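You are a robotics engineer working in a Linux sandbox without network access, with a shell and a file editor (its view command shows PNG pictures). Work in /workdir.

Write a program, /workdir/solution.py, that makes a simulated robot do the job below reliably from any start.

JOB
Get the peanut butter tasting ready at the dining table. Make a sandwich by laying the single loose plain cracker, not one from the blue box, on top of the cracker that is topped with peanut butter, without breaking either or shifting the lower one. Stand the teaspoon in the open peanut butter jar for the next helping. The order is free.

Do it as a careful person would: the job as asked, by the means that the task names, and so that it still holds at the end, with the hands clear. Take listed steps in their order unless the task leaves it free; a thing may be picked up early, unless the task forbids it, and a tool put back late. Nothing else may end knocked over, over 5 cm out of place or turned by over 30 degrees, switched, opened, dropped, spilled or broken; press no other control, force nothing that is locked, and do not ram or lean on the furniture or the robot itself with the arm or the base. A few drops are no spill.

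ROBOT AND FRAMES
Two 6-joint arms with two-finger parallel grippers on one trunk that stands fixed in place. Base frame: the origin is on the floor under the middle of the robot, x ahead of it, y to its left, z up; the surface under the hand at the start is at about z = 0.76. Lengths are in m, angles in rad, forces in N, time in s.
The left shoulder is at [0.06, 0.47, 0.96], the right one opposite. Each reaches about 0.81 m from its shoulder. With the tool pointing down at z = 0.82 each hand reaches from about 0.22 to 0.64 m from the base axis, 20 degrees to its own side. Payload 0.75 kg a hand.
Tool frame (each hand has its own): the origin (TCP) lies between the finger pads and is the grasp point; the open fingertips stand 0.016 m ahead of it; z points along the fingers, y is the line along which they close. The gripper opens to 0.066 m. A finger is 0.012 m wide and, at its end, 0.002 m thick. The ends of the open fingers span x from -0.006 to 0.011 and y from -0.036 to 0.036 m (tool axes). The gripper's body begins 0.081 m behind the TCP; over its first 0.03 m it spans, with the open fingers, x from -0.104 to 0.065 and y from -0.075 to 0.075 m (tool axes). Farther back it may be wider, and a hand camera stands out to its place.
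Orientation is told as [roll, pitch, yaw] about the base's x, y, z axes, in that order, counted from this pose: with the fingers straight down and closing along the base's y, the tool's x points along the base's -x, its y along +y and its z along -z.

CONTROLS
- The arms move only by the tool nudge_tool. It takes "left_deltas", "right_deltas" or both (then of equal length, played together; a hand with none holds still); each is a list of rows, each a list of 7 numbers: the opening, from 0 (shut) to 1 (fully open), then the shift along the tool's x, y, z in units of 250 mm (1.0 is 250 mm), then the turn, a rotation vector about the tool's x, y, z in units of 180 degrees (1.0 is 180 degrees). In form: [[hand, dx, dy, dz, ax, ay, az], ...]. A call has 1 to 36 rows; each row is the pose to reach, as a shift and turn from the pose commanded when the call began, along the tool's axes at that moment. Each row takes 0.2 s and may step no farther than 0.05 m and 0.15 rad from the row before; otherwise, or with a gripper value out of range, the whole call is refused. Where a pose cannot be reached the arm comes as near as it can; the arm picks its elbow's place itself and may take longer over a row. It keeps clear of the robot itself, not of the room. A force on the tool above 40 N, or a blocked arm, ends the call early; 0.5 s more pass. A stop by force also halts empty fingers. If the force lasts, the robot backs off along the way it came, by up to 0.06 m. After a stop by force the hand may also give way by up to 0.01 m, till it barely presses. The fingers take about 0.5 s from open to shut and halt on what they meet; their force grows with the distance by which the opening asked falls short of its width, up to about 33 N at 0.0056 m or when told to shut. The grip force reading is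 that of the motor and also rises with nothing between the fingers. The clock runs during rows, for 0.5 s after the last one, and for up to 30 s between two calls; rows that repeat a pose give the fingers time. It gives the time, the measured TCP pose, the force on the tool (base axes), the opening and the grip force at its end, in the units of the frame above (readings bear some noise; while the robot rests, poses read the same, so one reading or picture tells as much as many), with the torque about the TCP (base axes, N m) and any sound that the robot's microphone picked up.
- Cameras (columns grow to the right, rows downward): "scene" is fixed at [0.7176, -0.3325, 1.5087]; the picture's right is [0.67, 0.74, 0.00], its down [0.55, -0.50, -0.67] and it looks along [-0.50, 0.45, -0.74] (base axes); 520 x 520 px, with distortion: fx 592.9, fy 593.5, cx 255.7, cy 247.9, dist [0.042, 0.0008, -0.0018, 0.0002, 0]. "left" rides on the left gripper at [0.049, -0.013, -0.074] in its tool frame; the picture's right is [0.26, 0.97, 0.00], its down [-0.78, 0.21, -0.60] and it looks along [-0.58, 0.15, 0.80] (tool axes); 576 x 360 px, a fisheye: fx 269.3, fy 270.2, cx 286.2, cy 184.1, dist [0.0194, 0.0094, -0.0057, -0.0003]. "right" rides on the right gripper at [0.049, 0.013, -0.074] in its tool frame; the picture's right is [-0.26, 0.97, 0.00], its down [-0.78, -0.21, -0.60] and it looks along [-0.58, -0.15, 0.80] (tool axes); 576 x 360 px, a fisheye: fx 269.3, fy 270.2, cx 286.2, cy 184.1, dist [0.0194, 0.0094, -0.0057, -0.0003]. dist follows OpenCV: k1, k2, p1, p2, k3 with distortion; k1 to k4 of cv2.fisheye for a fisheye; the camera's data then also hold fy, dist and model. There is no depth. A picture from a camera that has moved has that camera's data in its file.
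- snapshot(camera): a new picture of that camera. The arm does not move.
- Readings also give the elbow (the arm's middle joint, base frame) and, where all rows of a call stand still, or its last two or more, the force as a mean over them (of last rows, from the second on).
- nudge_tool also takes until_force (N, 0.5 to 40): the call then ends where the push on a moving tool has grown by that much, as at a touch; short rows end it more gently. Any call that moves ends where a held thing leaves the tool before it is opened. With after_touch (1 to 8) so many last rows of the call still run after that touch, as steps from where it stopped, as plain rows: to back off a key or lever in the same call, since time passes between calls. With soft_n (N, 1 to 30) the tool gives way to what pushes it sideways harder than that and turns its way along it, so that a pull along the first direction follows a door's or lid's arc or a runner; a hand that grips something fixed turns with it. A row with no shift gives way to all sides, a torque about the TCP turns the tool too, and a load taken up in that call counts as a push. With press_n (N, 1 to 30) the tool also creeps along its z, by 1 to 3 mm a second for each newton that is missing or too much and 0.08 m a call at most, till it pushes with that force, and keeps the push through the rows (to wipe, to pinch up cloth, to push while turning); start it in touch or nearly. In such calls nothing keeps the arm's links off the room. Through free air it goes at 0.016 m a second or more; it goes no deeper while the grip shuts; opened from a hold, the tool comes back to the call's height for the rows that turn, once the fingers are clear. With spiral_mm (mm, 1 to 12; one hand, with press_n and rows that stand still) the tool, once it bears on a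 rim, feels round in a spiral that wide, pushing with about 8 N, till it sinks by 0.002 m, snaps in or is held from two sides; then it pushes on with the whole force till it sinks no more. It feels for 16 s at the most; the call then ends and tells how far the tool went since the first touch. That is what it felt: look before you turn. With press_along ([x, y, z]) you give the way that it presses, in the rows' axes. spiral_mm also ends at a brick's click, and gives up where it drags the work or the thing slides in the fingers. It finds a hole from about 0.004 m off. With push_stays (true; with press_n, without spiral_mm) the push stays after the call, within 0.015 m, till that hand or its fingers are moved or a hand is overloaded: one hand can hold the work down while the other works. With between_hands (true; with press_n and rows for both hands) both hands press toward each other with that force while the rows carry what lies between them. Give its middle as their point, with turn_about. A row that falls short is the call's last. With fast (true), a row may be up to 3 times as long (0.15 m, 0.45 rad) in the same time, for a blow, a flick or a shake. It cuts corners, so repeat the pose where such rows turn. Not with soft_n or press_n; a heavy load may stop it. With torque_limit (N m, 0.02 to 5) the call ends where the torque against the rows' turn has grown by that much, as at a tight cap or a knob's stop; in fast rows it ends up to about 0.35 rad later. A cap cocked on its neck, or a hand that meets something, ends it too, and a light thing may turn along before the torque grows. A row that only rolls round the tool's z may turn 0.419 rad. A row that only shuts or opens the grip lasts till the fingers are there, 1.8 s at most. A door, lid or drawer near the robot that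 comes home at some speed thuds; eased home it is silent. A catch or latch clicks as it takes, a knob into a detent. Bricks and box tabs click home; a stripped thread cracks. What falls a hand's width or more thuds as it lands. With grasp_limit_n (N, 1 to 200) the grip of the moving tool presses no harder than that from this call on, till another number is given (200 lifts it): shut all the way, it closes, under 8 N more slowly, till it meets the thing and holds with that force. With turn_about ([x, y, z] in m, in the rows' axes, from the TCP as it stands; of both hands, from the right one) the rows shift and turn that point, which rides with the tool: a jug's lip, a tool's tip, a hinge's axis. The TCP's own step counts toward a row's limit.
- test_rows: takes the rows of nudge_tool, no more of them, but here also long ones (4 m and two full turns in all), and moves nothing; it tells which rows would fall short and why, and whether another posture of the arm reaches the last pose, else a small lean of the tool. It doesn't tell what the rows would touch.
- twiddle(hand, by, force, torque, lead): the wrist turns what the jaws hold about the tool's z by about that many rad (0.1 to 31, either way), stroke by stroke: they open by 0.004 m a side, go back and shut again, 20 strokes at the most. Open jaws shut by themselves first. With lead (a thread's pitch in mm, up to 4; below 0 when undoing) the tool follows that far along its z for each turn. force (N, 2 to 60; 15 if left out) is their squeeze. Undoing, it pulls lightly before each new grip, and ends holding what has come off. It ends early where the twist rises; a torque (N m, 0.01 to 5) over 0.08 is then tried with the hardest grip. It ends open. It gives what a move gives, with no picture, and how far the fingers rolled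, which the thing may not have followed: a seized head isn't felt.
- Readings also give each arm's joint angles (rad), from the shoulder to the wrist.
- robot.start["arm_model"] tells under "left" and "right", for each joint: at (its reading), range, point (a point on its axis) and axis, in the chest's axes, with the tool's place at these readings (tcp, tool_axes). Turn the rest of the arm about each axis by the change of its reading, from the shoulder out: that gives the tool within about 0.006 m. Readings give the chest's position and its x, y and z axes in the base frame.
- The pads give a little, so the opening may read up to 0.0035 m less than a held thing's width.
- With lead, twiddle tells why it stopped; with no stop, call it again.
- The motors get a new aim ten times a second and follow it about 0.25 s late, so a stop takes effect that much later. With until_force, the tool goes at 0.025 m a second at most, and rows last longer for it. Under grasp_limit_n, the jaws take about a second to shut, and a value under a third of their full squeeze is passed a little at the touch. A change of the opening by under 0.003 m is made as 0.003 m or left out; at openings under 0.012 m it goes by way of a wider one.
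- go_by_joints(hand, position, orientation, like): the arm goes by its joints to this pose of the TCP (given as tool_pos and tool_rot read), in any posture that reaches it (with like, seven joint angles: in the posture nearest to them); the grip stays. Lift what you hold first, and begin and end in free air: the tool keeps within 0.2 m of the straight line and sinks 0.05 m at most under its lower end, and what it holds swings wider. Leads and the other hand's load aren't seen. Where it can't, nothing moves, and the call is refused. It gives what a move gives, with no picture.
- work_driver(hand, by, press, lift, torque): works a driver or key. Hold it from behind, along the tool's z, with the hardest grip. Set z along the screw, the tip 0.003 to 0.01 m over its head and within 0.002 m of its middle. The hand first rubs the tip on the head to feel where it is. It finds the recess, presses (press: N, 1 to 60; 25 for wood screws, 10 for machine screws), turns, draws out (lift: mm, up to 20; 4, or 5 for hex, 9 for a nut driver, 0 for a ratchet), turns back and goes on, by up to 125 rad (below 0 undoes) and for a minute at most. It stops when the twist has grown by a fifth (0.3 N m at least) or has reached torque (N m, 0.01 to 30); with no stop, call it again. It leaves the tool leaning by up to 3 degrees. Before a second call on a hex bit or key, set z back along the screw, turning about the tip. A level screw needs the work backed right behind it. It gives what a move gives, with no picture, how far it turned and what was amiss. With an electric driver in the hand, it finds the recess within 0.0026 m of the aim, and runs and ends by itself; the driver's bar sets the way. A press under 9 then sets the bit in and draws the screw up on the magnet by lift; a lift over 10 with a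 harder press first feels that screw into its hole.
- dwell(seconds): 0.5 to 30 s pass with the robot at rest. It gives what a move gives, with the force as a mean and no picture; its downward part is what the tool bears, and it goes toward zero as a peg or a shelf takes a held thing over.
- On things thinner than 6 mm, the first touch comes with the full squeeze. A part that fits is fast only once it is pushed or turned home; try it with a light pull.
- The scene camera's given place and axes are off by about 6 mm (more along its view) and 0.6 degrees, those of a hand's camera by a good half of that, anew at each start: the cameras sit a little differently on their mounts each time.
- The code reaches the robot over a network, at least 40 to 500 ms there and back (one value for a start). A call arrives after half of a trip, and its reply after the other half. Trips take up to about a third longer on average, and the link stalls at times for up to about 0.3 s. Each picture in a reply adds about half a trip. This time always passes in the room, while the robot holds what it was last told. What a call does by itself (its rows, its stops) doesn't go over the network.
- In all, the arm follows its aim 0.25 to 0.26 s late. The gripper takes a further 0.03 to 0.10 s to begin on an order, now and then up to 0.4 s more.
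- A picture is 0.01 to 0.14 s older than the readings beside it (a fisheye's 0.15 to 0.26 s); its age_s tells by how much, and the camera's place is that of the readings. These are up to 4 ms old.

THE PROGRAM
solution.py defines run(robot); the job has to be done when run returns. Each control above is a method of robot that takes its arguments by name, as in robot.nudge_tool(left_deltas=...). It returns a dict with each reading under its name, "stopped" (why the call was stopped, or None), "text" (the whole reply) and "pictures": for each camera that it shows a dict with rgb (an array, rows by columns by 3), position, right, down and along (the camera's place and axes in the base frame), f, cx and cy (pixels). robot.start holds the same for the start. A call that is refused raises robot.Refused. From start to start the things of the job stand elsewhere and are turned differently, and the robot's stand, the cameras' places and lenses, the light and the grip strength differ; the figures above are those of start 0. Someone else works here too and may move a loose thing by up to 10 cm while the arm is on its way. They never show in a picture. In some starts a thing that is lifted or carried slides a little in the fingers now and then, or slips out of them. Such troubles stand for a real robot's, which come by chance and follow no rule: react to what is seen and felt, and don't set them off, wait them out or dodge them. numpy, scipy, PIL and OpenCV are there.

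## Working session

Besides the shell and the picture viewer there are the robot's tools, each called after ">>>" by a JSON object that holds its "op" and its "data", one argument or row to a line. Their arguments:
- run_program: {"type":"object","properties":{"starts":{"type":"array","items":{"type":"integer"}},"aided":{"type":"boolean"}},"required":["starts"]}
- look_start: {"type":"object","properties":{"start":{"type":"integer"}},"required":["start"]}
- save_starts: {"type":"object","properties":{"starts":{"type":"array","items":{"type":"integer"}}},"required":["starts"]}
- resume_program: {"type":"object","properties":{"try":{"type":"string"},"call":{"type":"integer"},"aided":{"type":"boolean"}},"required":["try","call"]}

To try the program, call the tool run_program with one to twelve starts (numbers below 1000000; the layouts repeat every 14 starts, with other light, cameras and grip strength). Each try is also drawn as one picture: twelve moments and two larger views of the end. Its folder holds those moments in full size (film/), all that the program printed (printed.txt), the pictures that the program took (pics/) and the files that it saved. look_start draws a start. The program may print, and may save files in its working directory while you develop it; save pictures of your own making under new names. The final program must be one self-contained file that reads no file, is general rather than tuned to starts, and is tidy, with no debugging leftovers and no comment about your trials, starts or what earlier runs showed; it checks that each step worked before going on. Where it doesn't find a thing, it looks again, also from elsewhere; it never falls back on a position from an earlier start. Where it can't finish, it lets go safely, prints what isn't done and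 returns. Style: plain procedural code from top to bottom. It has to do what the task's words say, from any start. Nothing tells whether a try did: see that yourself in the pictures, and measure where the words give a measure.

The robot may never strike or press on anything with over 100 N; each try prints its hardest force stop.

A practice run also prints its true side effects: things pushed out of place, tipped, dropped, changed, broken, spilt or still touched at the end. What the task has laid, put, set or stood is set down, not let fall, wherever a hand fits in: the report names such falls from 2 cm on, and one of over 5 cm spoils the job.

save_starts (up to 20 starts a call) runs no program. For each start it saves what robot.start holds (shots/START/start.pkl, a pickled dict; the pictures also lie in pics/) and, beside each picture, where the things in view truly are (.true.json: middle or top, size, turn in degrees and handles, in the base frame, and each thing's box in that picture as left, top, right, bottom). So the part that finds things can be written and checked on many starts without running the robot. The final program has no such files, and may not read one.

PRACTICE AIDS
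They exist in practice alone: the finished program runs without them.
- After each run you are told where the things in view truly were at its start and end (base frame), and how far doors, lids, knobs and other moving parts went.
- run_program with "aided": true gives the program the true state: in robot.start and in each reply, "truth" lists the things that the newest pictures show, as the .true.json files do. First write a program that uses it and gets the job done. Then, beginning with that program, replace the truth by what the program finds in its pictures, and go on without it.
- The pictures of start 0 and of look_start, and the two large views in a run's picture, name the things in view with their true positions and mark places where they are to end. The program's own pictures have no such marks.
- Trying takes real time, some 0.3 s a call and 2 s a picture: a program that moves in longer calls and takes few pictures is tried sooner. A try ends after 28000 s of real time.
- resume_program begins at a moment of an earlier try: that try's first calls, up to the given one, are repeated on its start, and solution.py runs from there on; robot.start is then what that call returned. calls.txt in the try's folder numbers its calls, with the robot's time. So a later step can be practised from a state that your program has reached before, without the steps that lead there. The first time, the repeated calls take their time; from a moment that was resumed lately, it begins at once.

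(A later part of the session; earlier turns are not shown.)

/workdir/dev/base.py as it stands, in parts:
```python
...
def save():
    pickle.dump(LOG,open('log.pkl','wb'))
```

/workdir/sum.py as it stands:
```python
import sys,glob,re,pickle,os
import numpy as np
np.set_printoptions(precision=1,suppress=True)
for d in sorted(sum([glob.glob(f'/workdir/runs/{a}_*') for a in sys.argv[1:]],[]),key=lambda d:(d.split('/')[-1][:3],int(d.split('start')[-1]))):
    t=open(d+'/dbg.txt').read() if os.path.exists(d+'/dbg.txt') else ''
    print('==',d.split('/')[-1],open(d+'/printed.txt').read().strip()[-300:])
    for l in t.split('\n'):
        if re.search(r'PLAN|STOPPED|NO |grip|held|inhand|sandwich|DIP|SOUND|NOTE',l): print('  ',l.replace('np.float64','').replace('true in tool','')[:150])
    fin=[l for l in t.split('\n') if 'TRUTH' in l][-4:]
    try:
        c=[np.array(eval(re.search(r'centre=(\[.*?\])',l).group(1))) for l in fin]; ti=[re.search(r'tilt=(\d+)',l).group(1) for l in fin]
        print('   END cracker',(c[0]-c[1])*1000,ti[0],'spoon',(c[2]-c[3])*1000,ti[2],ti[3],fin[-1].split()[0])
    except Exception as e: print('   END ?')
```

>>> {"op": "run_program", "data": {
  "starts": [2,3,4,5,6,7,8,9],
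  "aided": true
}}

```text
start 2: the program ran to its end; ended at 200 s after 86 calls; force stops 0; side effects: none; picture: runs/020_start2/film.png
truly, at the start (base frame, m): plain cracker middle [0.328, -0.137, 0.762], turned -143.0 degrees; topped cracker middle [0.476, -0.236, 0.762], turned -19.0 degrees; teaspoon middle [0.322, -0.008, 0.767], turned -163.0 degrees; peanut butter jar middle [0.43, 0.119, 0.808], turned -98.0 degrees; mini pumpkin middle [0.39, -0.528, 0.957], turned -160.0 degrees; frozen button middle [0.443, -0.474, 0.837], slid to -0.0 (shut 0.0, open 0.002); browning dial middle [0.371, -0.456, 0.809], turned to 100.0 degrees (shut 0.0, open 250.0); reheat button middle [0.443, -0.474, 0.813], slid to -0.0 (shut 0.0, open 0.002); cancel button middle [0.443, -0.474, 0.789], slid to -0.0 (shut 0.0, open 0.002); peanut butter dollop middle [0.477, -0.236, 0.769]; pepper shaker cap middle [0.603, -0.482, 0.864], turned -180.0 degrees; pine cone middle [0.629, -0.509, 0.943], turned -160.0 degrees; toaster lever middle [0.392, -0.577, 0.865], slid to -0.0 (shut 0.0, open 0.06); silk flower bunch middle [0.374, -0.655, 1.049], turned 180.0 degrees; vase middle [0.38, -0.649, 0.976], turned 180.0 degrees; pepper shaker middle [0.603, -0.482, 0.826], turned 180.0 degrees
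truly, at the end (base frame, m): plain cracker middle [0.472, -0.232, 0.778], turned 157.0 degrees; topped cracker middle [0.476, -0.236, 0.762], turned -19.0 degrees; teaspoon middle [0.444, 0.123, 0.828], turned -157.0 degrees; peanut butter jar middle [0.43, 0.119, 0.808], turned -98.0 degrees; mini pumpkin middle [0.39, -0.528, 0.957], turned -160.0 degrees; browning dial middle [0.371, -0.456, 0.809], turned to 100.0 degrees (shut 0.0, open 250.0); toaster lever middle [0.392, -0.577, 0.865], slid to -0.0 (shut 0.0, open 0.06); reheat button middle [0.443, -0.474, 0.813], slid to -0.0 (shut 0.0, open 0.002); cancel button middle [0.443, -0.474, 0.789], slid to -0.0 (shut 0.0, open 0.002); toaster middle [0.389, -0.601, 0.841], turned 172.0 degrees; peanut butter dollop middle [0.477, -0.236, 0.769]; mug middle [0.54, 0.465, 0.807], turned -160.0 degrees; pepper shaker cap middle [0.603, -0.482, 0.864], turned -180.0 degrees; pine cone middle [0.629, -0.509, 0.943], turned -160.0 degrees
truly, parts that move: frozen button slides from 0 (shut) to 2 (open) mm: -0 at the start, -0 to -0 on the way, -0 at the end; browning dial turns from 0 (shut) to 250 (open) degrees: 100 at the start, 100 to 100 on the way, 100 at the end; reheat button slides from 0 (shut) to 2 (open) mm: -0 at the start, -0 to -0 on the way, -0 at the end; cancel button slides from 0 (shut) to 2 (open) mm: -0 at the start, -0 to -0 on the way, -0 at the end; toaster lever slides from 0 (shut) to 60 (open) mm: -0 at the start, -0 to -0 on the way, -0 at the end

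start 3: the program ran to its end; ended at 174 s after 71 calls; force stops 0; side effects: none; picture: runs/020_start3/film.png
truly, at the start (base frame, m): plain cracker middle [0.36, -0.122, 0.762], turned 96.0 degrees; topped cracker middle [0.538, -0.183, 0.762], turned -46.0 degrees; teaspoon middle [0.28, 0.013, 0.767], turned -83.0 degrees; peanut butter jar middle [0.385, 0.104, 0.808], turned 163.0 degrees; peanut butter dollop middle [0.539, -0.184, 0.769]; snack plate middle [0.615, 0.235, 0.77], turned 180.0 degrees
truly, at the end (base frame, m): plain cracker middle [0.542, -0.182, 0.778], turned 40.0 degrees; topped cracker middle [0.538, -0.183, 0.762], turned -46.0 degrees; teaspoon middle [0.389, 0.09, 0.829], turned 101.0 degrees; peanut butter jar middle [0.385, 0.104, 0.808], turned 163.0 degrees; mini pumpkin middle [0.44, -0.578, 0.957], turned -160.0 degrees; browning dial middle [0.421, -0.506, 0.809], turned to 100.0 degrees (shut 0.0, open 250.0); frozen button middle [0.493, -0.524, 0.837], slid to -0.0 (shut 0.0, open 0.002); reheat button middle [0.493, -0.524, 0.813], slid to -0.0 (shut 0.0, open 0.002); peanut butter dollop middle [0.539, -0.184, 0.769]; toaster lever middle [0.442, -0.627, 0.865], slid to -0.0 (shut 0.0, open 0.06); cancel button middle [0.493, -0.524, 0.789], slid to -0.0 (shut 0.0, open 0.002)
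truly, parts that move: browning dial turns from 0 (shut) to 250 (open) degrees: 100 at the start, 100 to 100 on the way, 100 at the end; frozen button slides from 0 (shut) to 2 (open) mm: -0 at the start, -0 to -0 on the way, -0 at the end; reheat button slides from 0 (shut) to 2 (open) mm: -0 at the start, -0 to -0 on the way, -0 at the end; toaster lever slides from 0 (shut) to 60 (open) mm: -0 at the start, -0 to -0 on the way, -0 at the end; cancel button slides from 0 (shut) to 2 (open) mm: -0 at the start, -0 to -0 on the way, -0 at the end

start 4: the program ran to its end; ended at 278 s after 118 calls; force stops 0; side effects: none; picture: runs/020_start4/film.png
truly, at the start (base frame, m): plain cracker middle [0.293, -0.233, 0.762], turned 98.0 degrees; topped cracker middle [0.486, -0.231, 0.762], turned -156.0 degrees; teaspoon middle [0.361, 0.088, 0.767], turned 24.0 degrees; peanut butter jar middle [0.377, -0.039, 0.808], turned 167.0 degrees; mini pumpkin middle [0.39, -0.528, 0.957], turned -160.0 degrees; jar lid middle [0.599, -0.056, 0.77], turned 180.0 degrees; snack plate middle [0.565, 0.285, 0.77], turned 180.0 degrees; peanut butter dollop middle [0.485, -0.232, 0.769]; browning dial middle [0.37, -0.457, 0.809], turned to 100.0 degrees (shut 0.0, open 250.0)
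truly, at the end (base frame, m): plain cracker middle [0.479, -0.235, 0.776], turned 116.0 degrees; topped cracker middle [0.486, -0.231, 0.762], turned -156.0 degrees; teaspoon middle [0.368, -0.051, 0.829], turned 66.0 degrees; peanut butter jar middle [0.377, -0.039, 0.808], turned 167.0 degrees; peanut butter dollop middle [0.485, -0.232, 0.769]; browning dial middle [0.37, -0.457, 0.809], turned to 100.0 degrees (shut 0.0, open 250.0); snack plate middle [0.565, 0.285, 0.77], turned 180.0 degrees; frozen button middle [0.443, -0.474, 0.837], slid to -0.0 (shut 0.0, open 0.002); reheat button middle [0.443, -0.474, 0.813], slid to -0.0 (shut 0.0, open 0.002); jar lid middle [0.599, -0.056, 0.77], turned 180.0 degrees; cancel button middle [0.443, -0.474, 0.789], slid to -0.0 (shut 0.0, open 0.002)
truly, parts that move: browning dial turns from 0 (shut) to 250 (open) degrees: 100 at the start, 100 to 100 on the way, 100 at the end; toaster lever slides from 0 (shut) to 60 (open) mm: -0 at the start, -0 to -0 on the way, -0 at the end; cancel button slides from 0 (shut) to 2 (open) mm: -0 at the start, -0 to -0 on the way, -0 at the end; reheat button slides from 0 (shut) to 2 (open) mm: -0 at the start, -0 to -0 on the way, -0 at the end; frozen button slides from 0 (shut) to 2 (open) mm: -0 at the start, -0 to -0 on the way, -0 at the end
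Not done: the sandwich is not made

start 5: the program ran to its end; ended at 184 s after 77 calls; force stops 0; side effects: none; picture: runs/020_start5/film.png
truly, at the start (base frame, m): plain cracker middle [0.318, -0.191, 0.762], turned 178.0 degrees; topped cracker middle [0.494, -0.258, 0.762], turned -142.0 degrees; teaspoon middle [0.396, 0.131, 0.767], turned -3.0 degrees; peanut butter jar middle [0.378, -0.028, 0.808], turned 85.0 degrees; peanut butter dollop middle [0.493, -0.259, 0.769]; mini pumpkin middle [0.39, -0.528, 0.957], turned -160.0 degrees; browning dial middle [0.371, -0.456, 0.809], turned to 100.0 degrees (shut 0.0, open 250.0); frozen button middle [0.443, -0.474, 0.837], slid to -0.0 (shut 0.0, open 0.002); reheat button middle [0.443, -0.474, 0.813], slid to -0.0 (shut 0.0, open 0.002); cancel button middle [0.443, -0.474, 0.789], slid to -0.0 (shut 0.0, open 0.002); jar lid middle [0.599, -0.056, 0.77], turned -180.0 degrees; toaster lever middle [0.392, -0.577, 0.865], slid to -0.0 (shut 0.0, open 0.06); silk flower bunch middle [0.374, -0.655, 1.049], turned 180.0 degrees; pepper shaker middle [0.603, -0.482, 0.826], turned 180.0 degrees; tasting card middle [0.67, -0.118, 0.76], its own corners [[0.766, -0.071, 0.76], [0.597, -0.04, 0.76], [0.574, -0.164, 0.76], [0.743, -0.195, 0.76]], 100% lying open; toaster middle [0.389, -0.601, 0.841], turned 172.0 degrees
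truly, at the end (base frame, m): plain cracker middle [0.492, -0.261, 0.778], turned 127.0 degrees; topped cracker middle [0.494, -0.258, 0.762], turned -142.0 degrees; teaspoon middle [0.368, -0.04, 0.829], turned 54.0 degrees; peanut butter jar middle [0.378, -0.028, 0.808], turned 85.0 degrees; mini pumpkin middle [0.39, -0.528, 0.957], turned -160.0 degrees; browning dial middle [0.371, -0.456, 0.809], turned to 100.0 degrees (shut 0.0, open 250.0); toaster lever middle [0.392, -0.577, 0.865], slid to -0.0 (shut 0.0, open 0.06); reheat button middle [0.443, -0.474, 0.813], slid to -0.0 (shut 0.0, open 0.002); cancel button middle [0.443, -0.474, 0.789], slid to -0.0 (shut 0.0, open 0.002); toaster middle [0.389, -0.601, 0.841], turned 172.0 degrees; peanut butter dollop middle [0.493, -0.259, 0.769]; mug middle [0.54, 0.465, 0.807], turned -160.0 degrees; pepper shaker cap middle [0.603, -0.482, 0.864], turned -180.0 degrees
truly, parts that move: browning dial turns from 0 (shut) to 250 (open) degrees: 100 at the start, 100 to 100 on the way, 100 at the end; frozen button slides from 0 (shut) to 2 (open) mm: -0 at the start, -0 to -0 on the way, -0 at the end; reheat button slides from 0 (shut) to 2 (open) mm: -0 at the start, -0 to -0 on the way, -0 at the end; cancel button slides from 0 (shut) to 2 (open) mm: -0 at the start, -0 to -0 on the way, -0 at the end; toaster lever slides from 0 (shut) to 60 (open) mm: -0 at the start, -0 to -0 on the way, -0 at the end

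start 6: the program ran to its end; ended at 177 s after 74 calls; force stops 0; side effects: none; picture: runs/020_start6/film.png
truly, at the start (base frame, m): plain cracker middle [0.422, -0.253, 0.762], turned -106.0 degrees; topped cracker middle [0.499, -0.282, 0.762], turned -55.0 degrees; teaspoon middle [0.287, 0.065, 0.767], turned 55.0 degrees; peanut butter jar middle [0.333, -0.091, 0.808], turned 29.0 degrees; mini pumpkin middle [0.39, -0.628, 0.957], turned -160.0 degrees; frozen button middle [0.443, -0.574, 0.837], slid to -0.0 (shut 0.0, open 0.002); browning dial middle [0.37, -0.557, 0.809], turned to 100.0 degrees (shut 0.0, open 250.0); reheat button middle [0.443, -0.574, 0.813], slid to -0.0 (shut 0.0, open 0.002); silk flower bunch middle [0.374, -0.755, 1.049], turned 180.0 degrees; cancel button middle [0.443, -0.574, 0.789], slid to -0.0 (shut 0.0, open 0.002); pine cone middle [0.629, -0.609, 0.943], turned -160.0 degrees; pepper shaker cap middle [0.603, -0.582, 0.864], turned 180.0 degrees; toaster lever middle [0.392, -0.678, 0.865], slid to -0.0 (shut 0.0, open 0.06); peanut butter dollop middle [0.499, -0.283, 0.769]; vase middle [0.38, -0.749, 0.976], turned 180.0 degrees; toaster middle [0.388, -0.701, 0.841], turned 172.0 degrees
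truly, at the end (base frame, m): plain cracker middle [0.503, -0.284, 0.778], turned -149.0 degrees; topped cracker middle [0.499, -0.282, 0.762], turned -55.0 degrees; teaspoon middle [0.322, -0.082, 0.829], turned -35.0 degrees; peanut butter jar middle [0.333, -0.091, 0.808], turned 29.0 degrees; mini pumpkin middle [0.39, -0.628, 0.957], turned -160.0 degrees; browning dial middle [0.37, -0.557, 0.809], turned to 100.0 degrees (shut 0.0, open 250.0); frozen button middle [0.443, -0.574, 0.837], slid to -0.0 (shut 0.0, open 0.002); peanut butter dollop middle [0.499, -0.283, 0.769]; reheat button middle [0.443, -0.574, 0.813], slid to -0.0 (shut 0.0, open 0.002); mug middle [0.54, 0.365, 0.807], turned -160.0 degrees; cancel button middle [0.443, -0.574, 0.789], slid to -0.0 (shut 0.0, open 0.002); silk flower bunch middle [0.374, -0.755, 1.049], turned 180.0 degrees
truly, parts that move: frozen button slides from 0 (shut) to 2 (open) mm: -0 at the start, -0 to -0 on the way, -0 at the end; browning dial turns from 0 (shut) to 250 (open) degrees: 100 at the start, 100 to 100 on the way, 100 at the end; reheat button slides from 0 (shut) to 2 (open) mm: -0 at the start, -0 to -0 on the way, -0 at the end; cancel button slides from 0 (shut) to 2 (open) mm: -0 at the start, -0 to -0 on the way, -0 at the end; toaster lever slides from 0 (shut) to 60 (open) mm: -0 at the start, -0 to -0 on the way, -0 at the end

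start 7: the program ran to its end; ended at 243 s after 95 calls; force stops 0; side effects: none; picture: runs/020_start7/film.png
truly, at the start (base frame, m): plain cracker middle [0.333, -0.039, 0.762], turned -18.0 degrees; topped cracker middle [0.49, -0.153, 0.762], turned -43.0 degrees; teaspoon middle [0.311, 0.096, 0.767], turned 180.0 degrees; peanut butter jar middle [0.432, 0.021, 0.808], turned -16.0 degrees; snack plate middle [0.565, 0.285, 0.77], turned 180.0 degrees; peanut butter dollop middle [0.491, -0.154, 0.769]; jar lid middle [0.599, -0.056, 0.77], turned 180.0 degrees
truly, at the end (base frame, m): plain cracker middle [0.492, -0.154, 0.778], turned -45.0 degrees; topped cracker middle [0.49, -0.153, 0.762], turned -43.0 degrees; teaspoon middle [0.444, 0.023, 0.827], turned 179.0 degrees; peanut butter jar middle [0.432, 0.021, 0.808], turned -16.0 degrees; mini pumpkin middle [0.39, -0.528, 0.957], turned -160.0 degrees; browning dial middle [0.37, -0.457, 0.809], turned to 100.0 degrees (shut 0.0, open 250.0); frozen button middle [0.443, -0.474, 0.837], slid to -0.0 (shut 0.0, open 0.002); reheat button middle [0.443, -0.474, 0.813], slid to -0.0 (shut 0.0, open 0.002); toaster lever middle [0.392, -0.578, 0.865], slid to -0.0 (shut 0.0, open 0.06); cancel button middle [0.443, -0.474, 0.789], slid to -0.0 (shut 0.0, open 0.002); peanut butter dollop middle [0.491, -0.154, 0.769]; toaster middle [0.388, -0.601, 0.841], turned 172.0 degrees
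truly, parts that move: browning dial turns from 0 (shut) to 250 (open) degrees: 100 at the start, 100 to 100 on the way, 100 at the end; reheat button slides from 0 (shut) to 2 (open) mm: -0 at the start, -0 to -0 on the way, -0 at the end; toaster lever slides from 0 (shut) to 60 (open) mm: -0 at the start, -0 to -0 on the way, -0 at the end; cancel button slides from 0 (shut) to 2 (open) mm: -0 at the start, -0 to -0 on the way, -0 at the end; frozen button slides from 0 (shut) to 2 (open) mm: -0 at the start, -0 to -0 on the way, -0 at the end

start 8: the program ran to its end; ended at 633 s after 240 calls; force stops 0; side effects: none; picture: runs/020_start8/film.png
truly, at the start (base frame, m): plain cracker middle [0.447, -0.013, 0.762], turned 102.0 degrees; topped cracker middle [0.524, -0.217, 0.762], turned -113.0 degrees; teaspoon middle [0.353, 0.013, 0.767], turned -76.0 degrees; peanut butter jar middle [0.329, 0.144, 0.808], turned -67.0 degrees; mini pumpkin middle [0.39, -0.528, 0.957], turned -160.0 degrees; peanut butter dollop middle [0.524, -0.218, 0.769]; browning dial middle [0.37, -0.457, 0.809], turned to 100.0 degrees (shut 0.0, open 250.0); frozen button middle [0.443, -0.474, 0.837], slid to -0.0 (shut 0.0, open 0.002)
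truly, at the end (base frame, m): plain cracker middle [0.526, -0.222, 0.778], turned 64.0 degrees; topped cracker middle [0.524, -0.217, 0.762], turned -113.0 degrees; teaspoon middle [0.353, 0.013, 0.767], turned -76.0 degrees; peanut butter jar middle [0.329, 0.144, 0.808], turned -67.0 degrees; jar lid middle [0.599, -0.056, 0.77], turned 180.0 degrees; snack plate middle [0.565, 0.285, 0.77], turned 180.0 degrees; browning dial middle [0.37, -0.457, 0.809], turned to 100.0 degrees (shut 0.0, open 250.0); frozen button middle [0.443, -0.474, 0.837], slid to -0.0 (shut 0.0, open 0.002); toaster lever middle [0.392, -0.578, 0.865], slid to -0.0 (shut 0.0, open 0.06); cancel button middle [0.443, -0.474, 0.789], slid to -0.0 (shut 0.0, open 0.002); tasting card middle [0.67, -0.118, 0.76], its own corners [[0.766, -0.072, 0.76], [0.597, -0.04, 0.76], [0.574, -0.164, 0.76], [0.743, -0.196, 0.76]], 100% lying open; toaster middle [0.388, -0.601, 0.841], turned 172.0 degrees
truly, parts that move: browning dial turns from 0 (shut) to 250 (open) degrees: 100 at the start, 100 to 100 on the way, 100 at the end; frozen button slides from 0 (shut) to 2 (open) mm: -0 at the start, -0 to -0 on the way, -0 at the end; reheat button slides from 0 (shut) to 2 (open) mm: -0 at the start, -0 to -0 on the way, -0 at the end; toaster lever slides from 0 (shut) to 60 (open) mm: -0 at the start, -0 to -0 on the way, -0 at the end; cancel button slides from 0 (shut) to 2 (open) mm: -0 at the start, -0 to -0 on the way, -0 at the end
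Not done: the teaspoon does not stand in the jar

start 9: the program ran to its end; ended at 218 s after 97 calls; force stops 0; side effects: none; picture: runs/020_start9/film.png
truly, at the start (base frame, m): plain cracker middle [0.339, -0.293, 0.762], turned -169.0 degrees; topped cracker middle [0.548, -0.314, 0.762], turned -55.0 degrees; teaspoon middle [0.379, -0.085, 0.767], turned -65.0 degrees; peanut butter jar middle [0.485, 0.05, 0.808], turned 94.0 degrees; mini pumpkin middle [0.44, -0.578, 0.957], turned -160.0 degrees; silk flower bunch middle [0.424, -0.705, 1.049], turned 180.0 degrees; vase middle [0.43, -0.699, 0.976], turned 180.0 degrees; browning dial middle [0.42, -0.507, 0.809], turned to 100.0 degrees (shut 0.0, open 250.0); frozen button middle [0.493, -0.524, 0.837], slid to -0.0 (shut 0.0, open 0.002); toaster lever middle [0.442, -0.628, 0.865], slid to -0.0 (shut 0.0, open 0.06); reheat button middle [0.493, -0.524, 0.813], slid to -0.0 (shut 0.0, open 0.002); toaster middle [0.438, -0.651, 0.841], turned 172.0 degrees; cancel button middle [0.493, -0.524, 0.789], slid to -0.0 (shut 0.0, open 0.002); pine cone middle [0.679, -0.559, 0.943], turned -160.0 degrees; painted pumpkin middle [0.642, -0.668, 0.983], turned 180.0 degrees; pepper shaker cap middle [0.653, -0.532, 0.864], turned 180.0 degrees
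truly, at the end (base frame, m): plain cracker middle [0.549, -0.316, 0.778], turned 129.0 degrees; topped cracker middle [0.548, -0.314, 0.762], turned -55.0 degrees; teaspoon middle [0.498, 0.056, 0.829], turned -150.0 degrees; peanut butter jar middle [0.485, 0.05, 0.808], turned 94.0 degrees; mini pumpkin middle [0.44, -0.578, 0.957], turned -160.0 degrees; browning dial middle [0.42, -0.507, 0.809], turned to 100.0 degrees (shut 0.0, open 250.0); frozen button middle [0.493, -0.524, 0.837], slid to -0.0 (shut 0.0, open 0.002); reheat button middle [0.493, -0.524, 0.813], slid to -0.0 (shut 0.0, open 0.002); toaster lever middle [0.442, -0.628, 0.865], slid to -0.0 (shut 0.0, open 0.06); cancel button middle [0.493, -0.524, 0.789], slid to -0.0 (shut 0.0, open 0.002); toaster middle [0.438, -0.651, 0.841], turned 172.0 degrees
truly, parts that move: browning dial turns from 0 (shut) to 250 (open) degrees: 100 at the start, 100 to 100 on the way, 100 at the end; frozen button slides from 0 (shut) to 2 (open) mm: -0 at the start, -0 to -0 on the way, -0 at the end; toaster lever slides from 0 (shut) to 60 (open) mm: -0 at the start, -0 to -0 on the way, -0 at the end; reheat button slides from 0 (shut) to 2 (open) mm: -0 at the start, -0 to -0 on the way, -0 at the end; cancel button slides from 0 (shut) to 2 (open) mm: -0 at the start, -0 to -0 on the way, -0 at the end
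```

```bash
cd /workdir; python3 sum.py 020 | cut -c1-130; grep -v "seen " runs/020_start8/dbg.txt | sed -n 30,48p | cut -c1-170
```

```text
== 020_start2 
   [28|7] PLAN cracker ('right', array([128.,   0.]))
   [59|15] PLAN cracker ('right', array([126.,   0.]))
   [79|26] grip 0.0529 3.5 [ 1.5 -0.6  1.2]
   [100|39] held [-0.3 -0.1  0. ] 0.8  [-4.6 -5.  19.3] yaw 159.0 tilt 1 open 0.0529
   [106|44] sandwich [0.8 2.8] 0.6 0.35
   [116|49] PLAN spoon ('left', (12.000000000000002), -1)
   [151|64] grip 0.0083 24.3 [ 0.8  0.1 -0.9]
   [153|66] inhand  [46.8  2.3  1.3] yaw -162.0 tilt 1 open 0.0083
   [153|66] DIP [20. 10.]
   [164|71] inhand  [51.7 -0.3  6.1] yaw -159.0 tilt 80 open 0.0083
   [172|76] inhand  [52.3 -1.2  5.8] yaw -159.0 tilt 80 open 0.0083
   END cracker [-4.  4. 16.] 20 spoon [14.  4. 20.] 69 0 [199|86]
== 020_start3 
   [28|7] PLAN cracker ('right', array([6., 0.]))
   [52|18] grip 0.0528 6.1 [-0.2 -0.1  1.6]
   [64|24] held [-0.  -0.3 -0. ] 0.79  [-0.1 -2.5 14.2] yaw 39.0 tilt 1 open 0.0528
   [71|29] sandwich [3.8 0.8] 0.65 0.53
   [92|36] PLAN spoon ('left', (18.0), 1)
   [124|50] grip 0.0072 32.8 [0.4 0.6 0.1]
   [126|52] inhand  [-37.1   0.1  22.4] yaw -84.0 tilt 2 open 0.0072
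   [126|52] DIP [100.   0.]
   [140|57] inhand  [-35.   -2.5  26.2] yaw -110.0 tilt 91 open 0.0072
   [150|62] inhand  [-34.5  -1.6  26. ] yaw -166.0 tilt 90 open 0.0072
   END cracker [ 4.  1. 16.] 9 spoon [  4. -14.  21.] 69 0 [172|71]
== 020_start4 Not done: the sandwich is not made
   [29|7] PLAN cracker ('right', array([98.,  0.]))
   [50|16] PLAN cracker ('right', array([96.,  0.]))
   [76|29] grip 0.053 3.2 [-0.3 -1.   1.5]
   [91|34]    STOPPED stopped in row 14 (right hand): the held thing left the tool; the commanded pose is now the measured one
   [149|60] PLAN spoon ('left', (27.0), 1)
   [182|74] grip 0.0074 26.8 [ 0.6 -2.2 -0.6]
   [184|76] inhand  [-40.2   4.3  31.1] yaw 24.0 tilt 5 open 0.0074
   [184|76] DIP [60.  0.]
   [197|81] inhand  [-35.9   0.4  21.7] yaw -165.0 tilt 91 open 0.0074
   [204|86] inhand  [-35.3   0.4  22.6] yaw -178.0 tilt 90 open 0.0074
   END cracker [-7. -4. 14.] 24 spoon [ -9. -12.  21.] 69 0 [275|118]
== 020_start5 
   [30|7] PLAN cracker ('right', array([89.,  0.]))
   [57|20] grip 0.0528 4.4 [0.7 1.  2.4]
   [69|26] held [1.4 0.1 0. ] 0.81  [ 7.5  3.1 15.4] yaw 127.0 tilt 0 open 0.0528
   [79|33] sandwich [ 0.2 -2.2] 0.79 0.36
   [90|38] PLAN spoon ('left', (36.0), 1)
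   [125|53] grip 0.007 20.7 [ 1.  -1.   2.1]
   [127|55] inhand  [-23.9  -2.4  33.6] yaw -1.0 tilt 0 open 0.007
   [127|55] DIP [60.  0.]
   [145|61] inhand  [-25.3  -0.6  36.3] yaw -173.0 tilt 91 open 0.007
   [156|67] inhand  [-24.1   1.   35.1] yaw -132.0 tilt 90 open 0.007
   END cracker [-2. -3. 16.] 9 spoon [-10. -12.  21.] 71 0 [182|77]
== 020_start6 
   [32|7] PLAN cracker ('right', array([345.,   0.]))
   [58|19] grip 0.053 4.3 [-0.3 -1.2  1. ]
   [75|28] held [ 0.5 -0.4  0. ] 0.61  [ 4.3  0.2 16.2] yaw -149.0 tilt 0 open 0.053
   [83|33] sandwich [ 4.2 -3.2] 0.55 0.4
   [92|37] PLAN spoon ('right', (8.0), 1)
   [131|52] grip 0.0072 23.8 [0.3 3.  2.3]
   [133|54] inhand  [-34.1  -1.   16.6] yaw 54.0 tilt 6 open 0.0072
   [133|54] DIP [320.  10.]
   [145|59] inhand  [-30.8   2.3  15.7] yaw -30.0 tilt 81 open 0.0072
   [155|65] inhand  [-30.4   2.4  15.6] yaw -35.0 tilt 81 open 0.0072
   END cracker [ 4. -2. 16.] 10 spoon [-11.   9.  21.] 69 0 [176|74]
== 020_start7 
   [26|7] PLAN cracker ('right', array([72., 15.]))
   [50|18] grip 0.053 3.6 [ 0.2 -0.3  0.7]
   [62|24] held [-0.4  0.1  0.1] 0.8  [ 6.3 -3.3 14.3] yaw -45.0 tilt 1 open 0.053
   [71|30] sandwich [2.2 0.6] 0.76 0.43
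   [79|34] PLAN spoon ('left', (12.000000000000002), -1)
   [122|48] PLAN spoon ('left', (12.000000000000002), -1)
   [166|62] PLAN spoon ('left', (12.000000000000002), -1)
   [197|74] grip 0.007 32.8 [-0.6 -0.5 -0.1]
   [200|76] inhand  [37.6 -1.3  2.7] yaw -179.0 tilt 8 open 0.007
   [200|76] DIP [ 0. 10.]
   [206|80] inhand  [37.2 -0.5  2. ] yaw -177.0 tilt 80 open 0.007
   [214|85] inhand  [37.4 -1.2  0.7] yaw -178.0 tilt 80 open 0.007
   END cracker [ 2. -1. 16.] 9 spoon [12.  2. 19.] 67 0 [242|95]
== 020_start8 Not done: the teaspoon does not stand in the jar
   [28|7] PLAN cracker ('right', array([192., -12.]))
   [70|17] PLAN cracker ('right', array([101.,   0.]))
   [105|31] grip 0.0529 4.0 [-0.9  1.   0. ]
   [115|37] held [ 0.8 -0.2 -0. ] 0.81  [ 5.7  0.2 13.8] yaw 63.0 tilt 0 open 0.0529
   [126|45] sandwich [ 1.8 -3.4] 0.81 0.4
   [136|50] PLAN spoon ('left', (12.000000000000002), -1)
   [201|75] PLAN spoon ('left', (12.000000000000002), -1)
   [268|100] PLAN spoon ('left', (12.000000000000002), -1)
   [333|125] PLAN spoon ('left', (12.000000000000002), -1)
   [399|150] PLAN spoon ('left', (12.000000000000002), -1)
   [463|173] PLAN spoon ('left', (12.000000000000002), -1)
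   [526|196] PLAN spoon ('left', (12.000000000000002), -1)
   [589|219] PLAN spoon ('left', (12.000000000000002), -1)
   END cracker [ 2. -5. 16.] 10 spoon [  24. -131.  -41.] 0 0 [632|240]
== 020_start9 
   [30|8] PLAN cracker ('right', array([11.,  0.]))
   [53|20] grip 0.0529 6.2 [ 1.4 -0.5  1.6]
   [66|25]    STOPPED stopped in row 7 (right hand): the held thing left the tool; the commanded pose is now the measured one
   [81|33] PLAN cracker ('right', array([35.,  0.]))
   [106|45] grip 0.0529 4.0 [ 0.3 -3.2  0.4]
   [114|51] held [-1.4 -0.1  0. ] 0.68  [ 7.  -0.3 11.9] yaw 129.0 tilt 6 open 0.0529
   [123|57] sandwich [ 1.2 -0.6] 0.8 0.41
   [133|62] PLAN spoon ('left', (27.0), 1)
   [166|75] grip 0.0072 33.0 [ 2.  -1.8  2.4]
   [169|77] inhand  [-31.1  -5.1  30.2] yaw -67.0 tilt 8 open 0.0072
   [169|77] DIP [200.   0.]
   [179|82] inhand  [-33.7   0.4  25.6] yaw -47.0 tilt 90 open 0.0072
   [188|87] inhand  [-33.7   1.2  25.5] yaw -27.0 tilt 91 open 0.0072
   END cracker [ 1. -2. 16.] 9 spoon [13.  6. 21.] 70 0 [216|97]
[121|41]    settle [-0.1  0.2 -1.7] [ 0.1  0.2 -0.5] [13.4, 8.5, -6.2]
[122|42]    settle [ 0.2 -0.9 -1.1] [ 0.1  0.2 -0.1] [15.1, 9.0, -8.4]
[126|45] sandwich [ 1.8 -3.4] 0.81 0.4
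[126|45] TRUTH plain cracker centre=[0.526, -0.222, 0.778] yaw=64.0 tilt=10 foot_top_z=[0.771, 0.785]
[126|45] TRUTH topped cracker centre=[0.524, -0.217, 0.762] yaw=-113.0 tilt=0 foot_top_z=[0.76, 0.764]
[136|50] sight jar 3 [331.7 141.8   0. ] 1.0 err [ 2.7 -2.2  0. ]
[136|50] sight spoon 3 [357.    8.1 282.8] 0.67 err [ 4.  -4.9 -1.2]
[136|50] PLAN spoon ('left', np.float64(12.000000000000002), -1)
[160|55] handle [-4.3  2.3  1.1] 0.64 err [-0.3 -2.6 -0. ]
[164|56]    settle [-1.4 -1.8 -2.6] [ 0.3 -0.1 -0.1] [-4.2, 5.5, 3.9]
[165|57]    settle [-1.2 -0.2 -3.9] [0.3 0.1 0.1] [13.5, -24.2, -6.2]
[165|58]    NOT located left
[165|58] handle [-0.1  0.8  0. ] 0.69 err [-0.4 -1.8 -0. ]
[166|59]    settle [-0.5 -0.  -1.6] [0.2 0.  0. ] [12.7, -22.0, -6.6]
[166|60]    NOT located left
[166|60] handle [-1.   0.4 -0.4] 0.73 err [-1.4 -1.4 -0.4]
[169|61]    settle [ 0.7 -0.   3.5] [-0.4  0.1  0.1] [2.1, -5.0, 5.9]
[170|62]    settle [0.6 0.  0.5] [-0.1 -0.   0. ] [-11.0, 18.8, 3.8]
[172|63]    down 0.002 [ 1.1 -0.1  5.8] [2.9, -3.2, 16.5]
```

```bash
cd /workdir; sed -n '/\[79|26\]/,/sandwich/p' runs/020_start2/dbg.txt | cut -c1-170; echo; sed -n '/\[136|50\] PLAN/,/down 0.002/p' runs/020_start8/dbg.txt | grep "seen\|NOT" | cut -c1-170; echo;  sed -n '/\[76|29\]/,/\[11/p' runs/020_start4/dbg.txt | cut -c1-170; ls runs/020_start2/pics | head -50 | tr '\n' ' '
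```

```text
[79|26] grip 0.0529 3.5 [ 1.5 -0.6  1.2]
[92|30]    seen right 9 [-3.5  0.9  2. ] [-0.2  0.3  1.1] err [-18.2 -12.   -1.7  83.4  -7.2 -54.9 -10.7 -10.   -3. ]
[92|31] sight topped 2 [ 467.8 -241.6  343.4] 0.61 err [-8.2 -5.6  2.4]
[93|33]    seen right 11 [ 0.4 -0.5  1.2] [0.1 0.1 0.1] err [-19.1 -13.7  -2.2  85.5  -4.2 -57.7 -10.3 -10.1  -2.8]
[93|34] sight topped 2 [ 466.6 -241.3  343. ] 0.59 err [-9.4 -5.3  2. ]
[96|36]    seen right 11 [-0.2 -0.2  0.2] [-0.   0.2  0.1] err [-19.  -13.9  -1.8  86.6  -1.2 -60.1 -10.1 -10.2  -2.8]
[96|37] sight topped 2 [ 463.9 -239.3  340.9] 0.73 err [-12.1  -3.3  -0.1]
[100|39]    seen right 10 [ 0.6 -1.1  0.7] [ 0.1 -0.  -0.2] err [-21.3 -15.2  -1.7  88.5  -1.5 -60.4  -9.9 -10.7  -2.5]
[100|39] held [-0.3 -0.1  0. ] 0.8 true in tool [-4.6 -5.  19.3] yaw 159.0 tilt 1 open 0.0529
[103|41]    settle [-0.5  1.2  0.1] [-0.1 -0.2  0.1] [4.4, 1.7, 4.8]
[106|44]    seen right 11 [-0.2 -0.2  0.2] [0.  0.  0.1] err [-20.9 -15.7  -1.   89.   -1.2 -62.1  -9.9 -11.   -2.4]
[106|44] sandwich [0.8 2.8] 0.6 0.35

[160|55]    seen left 6 [0.3 1.  2.8] [0.3 0.  0. ] err [-14.5 -11.6   8.9  41.2  18.3   5.1   6.2  -1.5   0.9]
[165|58]    NOT located left
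[166|60]    NOT located left

[76|29] grip 0.053 3.2 [-0.3 -1.   1.5]
[85|32]    seen right 10 [-0.5 -4.1 -3.7] [-0.2  0.3  0.3] err [ 15.1 -11.4  18.3 -32.5  -0.3 -19.9   1.7  -2.2  -2.5]
[85|33] sight topped 2 [ 473.2 -203.7  310. ] 0.51 err [-12.8  27.3 106. ]
[91|34]    STOPPED stopped in row 14 (right hand): the held thing left the tool; the commanded pose is now the measured one
[103|40]    seen left 53 [ 0.1 -0.  -0. ] [ 0. -0. -0.] err [ -4.2  -0.2   5.3  17.5  29.1 -49.4   2.7  -7.2   0.2]
[103|41]    seen right 55 [0.9 1.5 1.2] [ 0.7 -0.5 -0.2] err [ 13.9 -13.8  15.8 -26.8  -9.2 -18.    2.   -1.8  -2.5]
[103|41] sight topped 3 [ 428.1 -195.7   58.6] 0.52 err [ -57.9   35.3 -145.4]
[103|41] sight plain 3 [ 467.6 -241.6   24. ] 0.46 err [-11.4  -6.6  -2. ]
[103|41] sight jar 3 [372.2 -45.8   0. ] 1.02 err [-4.8 -6.8  0. ]
[103|41] sight spoon 3 [356.2  81.9  24. ] 1.05 err [-4.8 -6.1 -0. ]
[103|43]    seen left 51 [-0.1 -0.1  0.1] [ 0. -0. -0.] err [ -4.5  -0.2   5.2  17.   29.  -50.1   2.5  -7.4   0.3]
[103|44]    seen right 55 [-0.3 -0.  -0.7] [-0.   0.1 -0. ] err [ 13.7 -14.2  17.3 -26.7  -9.  -17.7   1.9  -1.7  -2.8]
[103|44] sight topped 3 [ 427.5 -195.1   59.1] 0.52 err [ -58.5   35.9 -144.9]
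[103|44] sight plain 3 [ 467.6 -241.6   25. ] 0.41 err [-11.4  -6.6  -1. ]
[123|48]    seen left 48 [0.1 0.3 0.1] [ 0.1  0.2 -0.1] err [ -6.2  -0.4   6.6  18.5  31.1 -52.6   2.7  -7.7   0.6]
[123|49]    seen right 62 [-0.8  0.9 -0.7] [ 0.1 -0.1 -0. ] err [ 16.5 -12.8  16.6 -27.5 -12.1 -14.6   1.2  -1.9  -3.2]
[123|49] sight topped 3 [189.4  67.8  90. ] 0.54 err [-296.6  298.8 -114. ]
[123|49] sight plain 3 [ 481.6 -237.6   23. ] 0.56 err [ 2.6 -2.6 -3. ]
[132|53]    seen left 53 [-0.7  0.1  0.6] [ 0.1 -0.2  0. ] err [ -5.4  -2.8   5.7  15.7  31.1 -51.7   2.3  -7.8   0.3]
[132|54]    seen right 60 [ 0.3 -0.8 -1.7] [-0.2  0.3  0.1] err [ 16.1  -9.7  18.1 -28.7 -10.1 -15.6   1.2  -2.4  -3.5]
[132|54] sight topped 3 [ 378.2 -185.6   60. ] 0.55 err [-107.8   45.4 -144. ]
[149|59]    seen left 57 [ 0.9  0.3 -0.1] [-0.1  0.2  0.2] err [ -6.8  -3.8   5.   19.6  33.1 -49.9   3.4  -7.5  -0.4]
[149|60]    seen right 61 [-0.7  0.8  0.4] [ 0.3 -0.5  0.1] err [ 19.  -10.9  14.8 -35.1 -15.  -12.7   0.1  -2.7  -4.4]
[149|60] sight topped 3 [570.8 -66.5 146.4] 0.58 err [ 84.8 164.5 -57.6]
[149|60] PLAN spoon ('left', np.float64(27.0), 1)
[168|64]    seen left 15 [-1.8  0.7  1.4] [-0.3  0.2 -0.1] err [ -5.8  -5.2   9.   23.4  26.  -49.5   2.8  -6.7   1.4]
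[168|64] handle [ 0.9 -1.4 -0.1] 0.81 err [-3.9 -7.5 -0.1]
[171|65]    settle [ 0.8 -0.9 -2.1] [-0.  -0.3 -0.3] [-1.8, 0.0, 4.8]
[171|66]    seen left 7 [ 0.8  0.2 -0.4] [ 0. -0.  0.] err [ -6.9  -4.6   8.1  22.7  26.2 -50.4   3.   -6.6   1.1]
[171|66] handle [0.8 1.2 0.3] 0.76 err [-3.1 -6.3  0.1]
[173|67]    settle [-0.9  1.3 -2.7] [ 0.3 -0.1  0.2] [5.4, -13.8, -8.0]
[174|68]    settle [-0.8 -0.3 -0.3] [0.4 0.1 0.4] [-0.1, 1.8, -8.4]
[174|69]    seen left 11 [ 0.5  0.9 -0.1] [-0.  -0.1  0. ] err [ -8.   -3.9   8.6  21.2  24.3 -49.2   2.9  -5.9   1.4]
[174|69] handle [-0.2 -1.2  0. ] 0.77 err [-3.2 -7.5  0.1]
[176|70]    settle [-0.3 -1.7  1.8] [-0.7  0.  -0.4] [0.7, -2.9, 5.9]
[178|71]    down 0.002 [ 1.1 -1.7 -1.2] [-5.9, 14.9, 4.9]
[179|72]    down 0.0045 [ 1.5 -2.3 -0.9] [1.2, -10.7, 10.5]
[182|74] grip 0.0074 26.8 [ 0.6 -2.2 -0.6]
[184|76]    seen left 18 [-0.1 -0.  -0.2] [ 0. -0. -0.] err [ -7.7  -3.5   8.8  20.4  23.7 -48.9   2.9  -5.9   1.4]
[184|76] inhand true in tool [-40.2   4.3  31.1] yaw 24.0 tilt 5 open 0.0074
[184|76] DIP [60.  0.]
[197|79]    seen left 21 [-1.3 -0.1 -2. ] [-0.2  0.2 -0.6] err [ -5.1  -0.6   5.6  24.9  31.2 -52.9   3.3  -5.   -0.7]
[197|81]    seen right 52 [1.  0.7 1.3] [0.3 0.4 0.1] err [ 22.1  -6.2  11.7 -29.2 -13.5 -10.    0.9  -3.6  -3.4]
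[197|81] sight jar 2 [372.2 -45.3   0. ] 0.87 err [-4.8 -6.3  0. ]
[197|81] inhand true in tool [-35.9   0.4  21.7] yaw -165.0 tilt 91 open 0.0074
[200|82]    settle [ 0.3 -0.2 -1.1] [0.2 0.6 0. ] [2.6, -2.3, 4.8]
[204|85]    seen left 15 [-0.7  0.   0.8] [-0.2 -0.1 -0.2] err [ -4.9  -1.1   3.3  26.   34.2 -55.9   2.8  -4.8  -1.2]
[204|86] inhand true in tool [-35.3   0.4  22.6] yaw -178.0 tilt 90 open 0.0074
[204|86] TRUTH teaspoon centre=[0.375, -0.037, 0.837] yaw=-178.0 tilt=90 foot_top_z=[0.767, 0.907] handles=[[0.375, -0.037, 0.856]]
[204|86] TRUTH peanut butter jar centre=[0.377, -0.039, 0.808] yaw=167.0 tilt=0 foot_top_z=[0.76, 0.856]
[229|95]    seen left 38 [ 0.9 -1.7  0.2] [0.3 0.1 0.5] err [ -8.9   2.3   2.5  20.1  32.9 -52.9   2.5  -7.3  -0.6]
[229|96]    seen right 56 [ 0.  -0.4  0.3] [ 0.  -0.1  0. ] err [ 22.1  -7.2  11.1 -29.6 -13.9 -10.4   1.   -3.8  -3.4]
[229|96] sight topped 3 [571.3 -57.  110.4] 0.51 err [ 85.3 174.  -93.6]
[229|96] sight plain 3 [ 483.8 -234.    25. ] 0.38 err [ 4.8  1.  -1. ]
[229|98]    seen left 38 [-0.1 -0.2 -0.6] [ 0.1  0.  -0. ] err [ -8.9   2.1   3.7  19.4  32.7 -53.1   2.5  -7.6  -0.8]
[229|99]    seen right 57 [-0.1  0.  -0.1] [-0.  0. -0.] err [ 22.   -6.9  11.5 -29.9 -13.6 -10.5   0.9  -3.8  -3.4]
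[229|99] sight topped 3 [573.  -54.9 100.5] 0.52 err [  87.   176.1 -103.5]
[229|99] sight plain 3 [ 484.8 -233.8   25. ] 0.39 err [ 5.8  1.2 -1. ]
[249|103]    seen left 37 [-1.3  0.2  1.1] [-0.1 -0.1  0. ] err [ -7.1  -1.7   4.6  18.2  32.6 -51.1   2.2  -7.5  -0.6]
[249|104]    seen right 62 [ 0.2 -0.3  0. ] [ 0.  -0.  -0.1] err [ 20.7  -7.1  11.3 -30.  -13.4  -9.6   0.9  -3.8  -3.5]
[249|104] sight topped 3 [190.2  65.3  92.1] 0.53 err [-295.8  296.3 -111.9]
[249|104] sight plain 3 [ 481.2 -237.6   22. ] 0.58 err [ 2.2 -2.6 -4. ]
[258|108]    seen left 44 [-1.2  0.1  0.1] [ 0.1 -0.1  0.1] err [ -6.8  -4.    5.7  15.5  32.3 -49.8   1.5  -7.8  -0.9]
[258|109]    seen right 55 [ 0.1 -0.4 -0.5] [-0.1  0.3  0.1] err [ 21.2  -5.3  11.6 -30.3  -9.9 -10.2   1.   -4.1  -3.4]
[258|109] sight topped 3 [189.7  67.8  89.1] 0.53 err [-296.3  298.8 -114.9]
[275|114]    seen left 41 [ 1.6 -0.9  0.7] [-0.1  0.3  0.2] err [ -8.8  -2.5   2.9  21.2  34.3 -50.2   2.9  -8.2  -0.6]
[275|115]    seen right 60 [-0.6  0.7  0.5] [ 0.3 -0.5  0.1] err [ 23.8  -6.9   9.1 -35.1 -14.5  -8.5   0.3  -4.4  -4.1]
[275|115] sight topped 3 [570.8 -67.  147.4] 0.59 err [ 84.8 164.  -56.6]
[275|117]    seen left 40 [-0.   0.   0.2] [-0.  0. -0.] err [ -8.6  -2.7   2.8  21.5  34.6 -50.6   3.   -8.2  -0.5]
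[275|118]    seen right 63 [ 0.1 -0.1 -0.5] [-0.  0. -0.] err [ 23.9  -6.7   9.8 -34.8 -15.1  -8.3   0.4  -4.5  -4.3]
[275|118] TRUTH plain cracker centre=[0.479, -0.235, 0.776] yaw=116.0 tilt=24 foot_top_z=[0.762, 0.79]
[275|118] TRUTH topped cracker centre=[0.486, -0.231, 0.762] yaw=-156.0 tilt=0 foot_top_z=[0.76, 0.764]
[275|118] TRUTH teaspoon centre=[0.368, -0.051, 0.829] yaw=66.0 tilt=69 foot_top_z=[0.76, 0.897] handles=[[0.365, -0.057, 0.847]]
[275|118] TRUTH peanut butter jar centre=[0.377, -0.039, 0.808] yaw=167.0 tilt=0 foot_top_z=[0.76, 0.856]
000_left.json 000_left.png 000_right.json 000_right.png 000_scene.json 000_scene.png 008_scene.json 008_scene.png 009_left.json 009_left.png 010_right.json 010_right.png 015_right.json 015_right.png 019_scene.json 019_scene.png 020_left.json 020_left.png 021_right.json 021_right.png 024_right.json 024_right.png 026_right.json 026_right.png 028_right.json 028_right.png 033_right.json 033_right.png 040_right.json 040_right.png 041_scene.json 041_scene.png 043_right.json 043_right.png 044_scene.json 044_scene.png 046_right.json 046_right.png 047_scene.json 047_scene.png 049_right.json 049_right.png 055_right.json 055_right.png 060_scene.json 060_scene.png 061_left.json 061_left.png 062_right.json 062_right.png 
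```

```bash
cd /workdir; python3 - <<'E'
from PIL import Image, ImageDraw
import glob
def pick(run,idx): 
    fs=sorted(glob.glob(f'runs/{run}/pics/*.png')); return [fs[i] for i in idx]
fs=[f'runs/020_start2/pics/{x}.png' for x in ('040_right','041_scene','049_right')]
a=sorted(glob.glob('runs/020_start4/pics/*.png')); print([x.split('/')[-1] for x in a[10:22]])
b=sorted(glob.glob('runs/020_start8/pics/*.png')); print([x.split('/')[-1] for x in b[18:28]])
fs+=a[14:16]+a[18:19]+b[21:24]
W=Image.new('RGB',(576*3,360*3))
for k,f in enumerate(fs):
    im=Image.open(f).convert('RGB')
    if im.size[1]>360: im=im.crop((0,160,520,520))
    ImageDraw.Draw(im).text((3,3),f[5:],fill=(255,0,0)); W.paste(im,(k%3*576,k//3*360))
W.save('pics/a.png')
E
```

```text
['022_right.png', '026_right.png', '028_right.png', '032_right.png', '037_right.png', '043_right.png', '044_scene.png', '052_scene.png', '053_left.png', '054_right.png', '055_scene.png', '056_left.png']
['062_scene.png', '063_left.png', '064_right.png', '071_left.png', '074_left.png', '077_left.png', '093_scene.png', '094_left.png', '095_right.png', '101_left.png']
```

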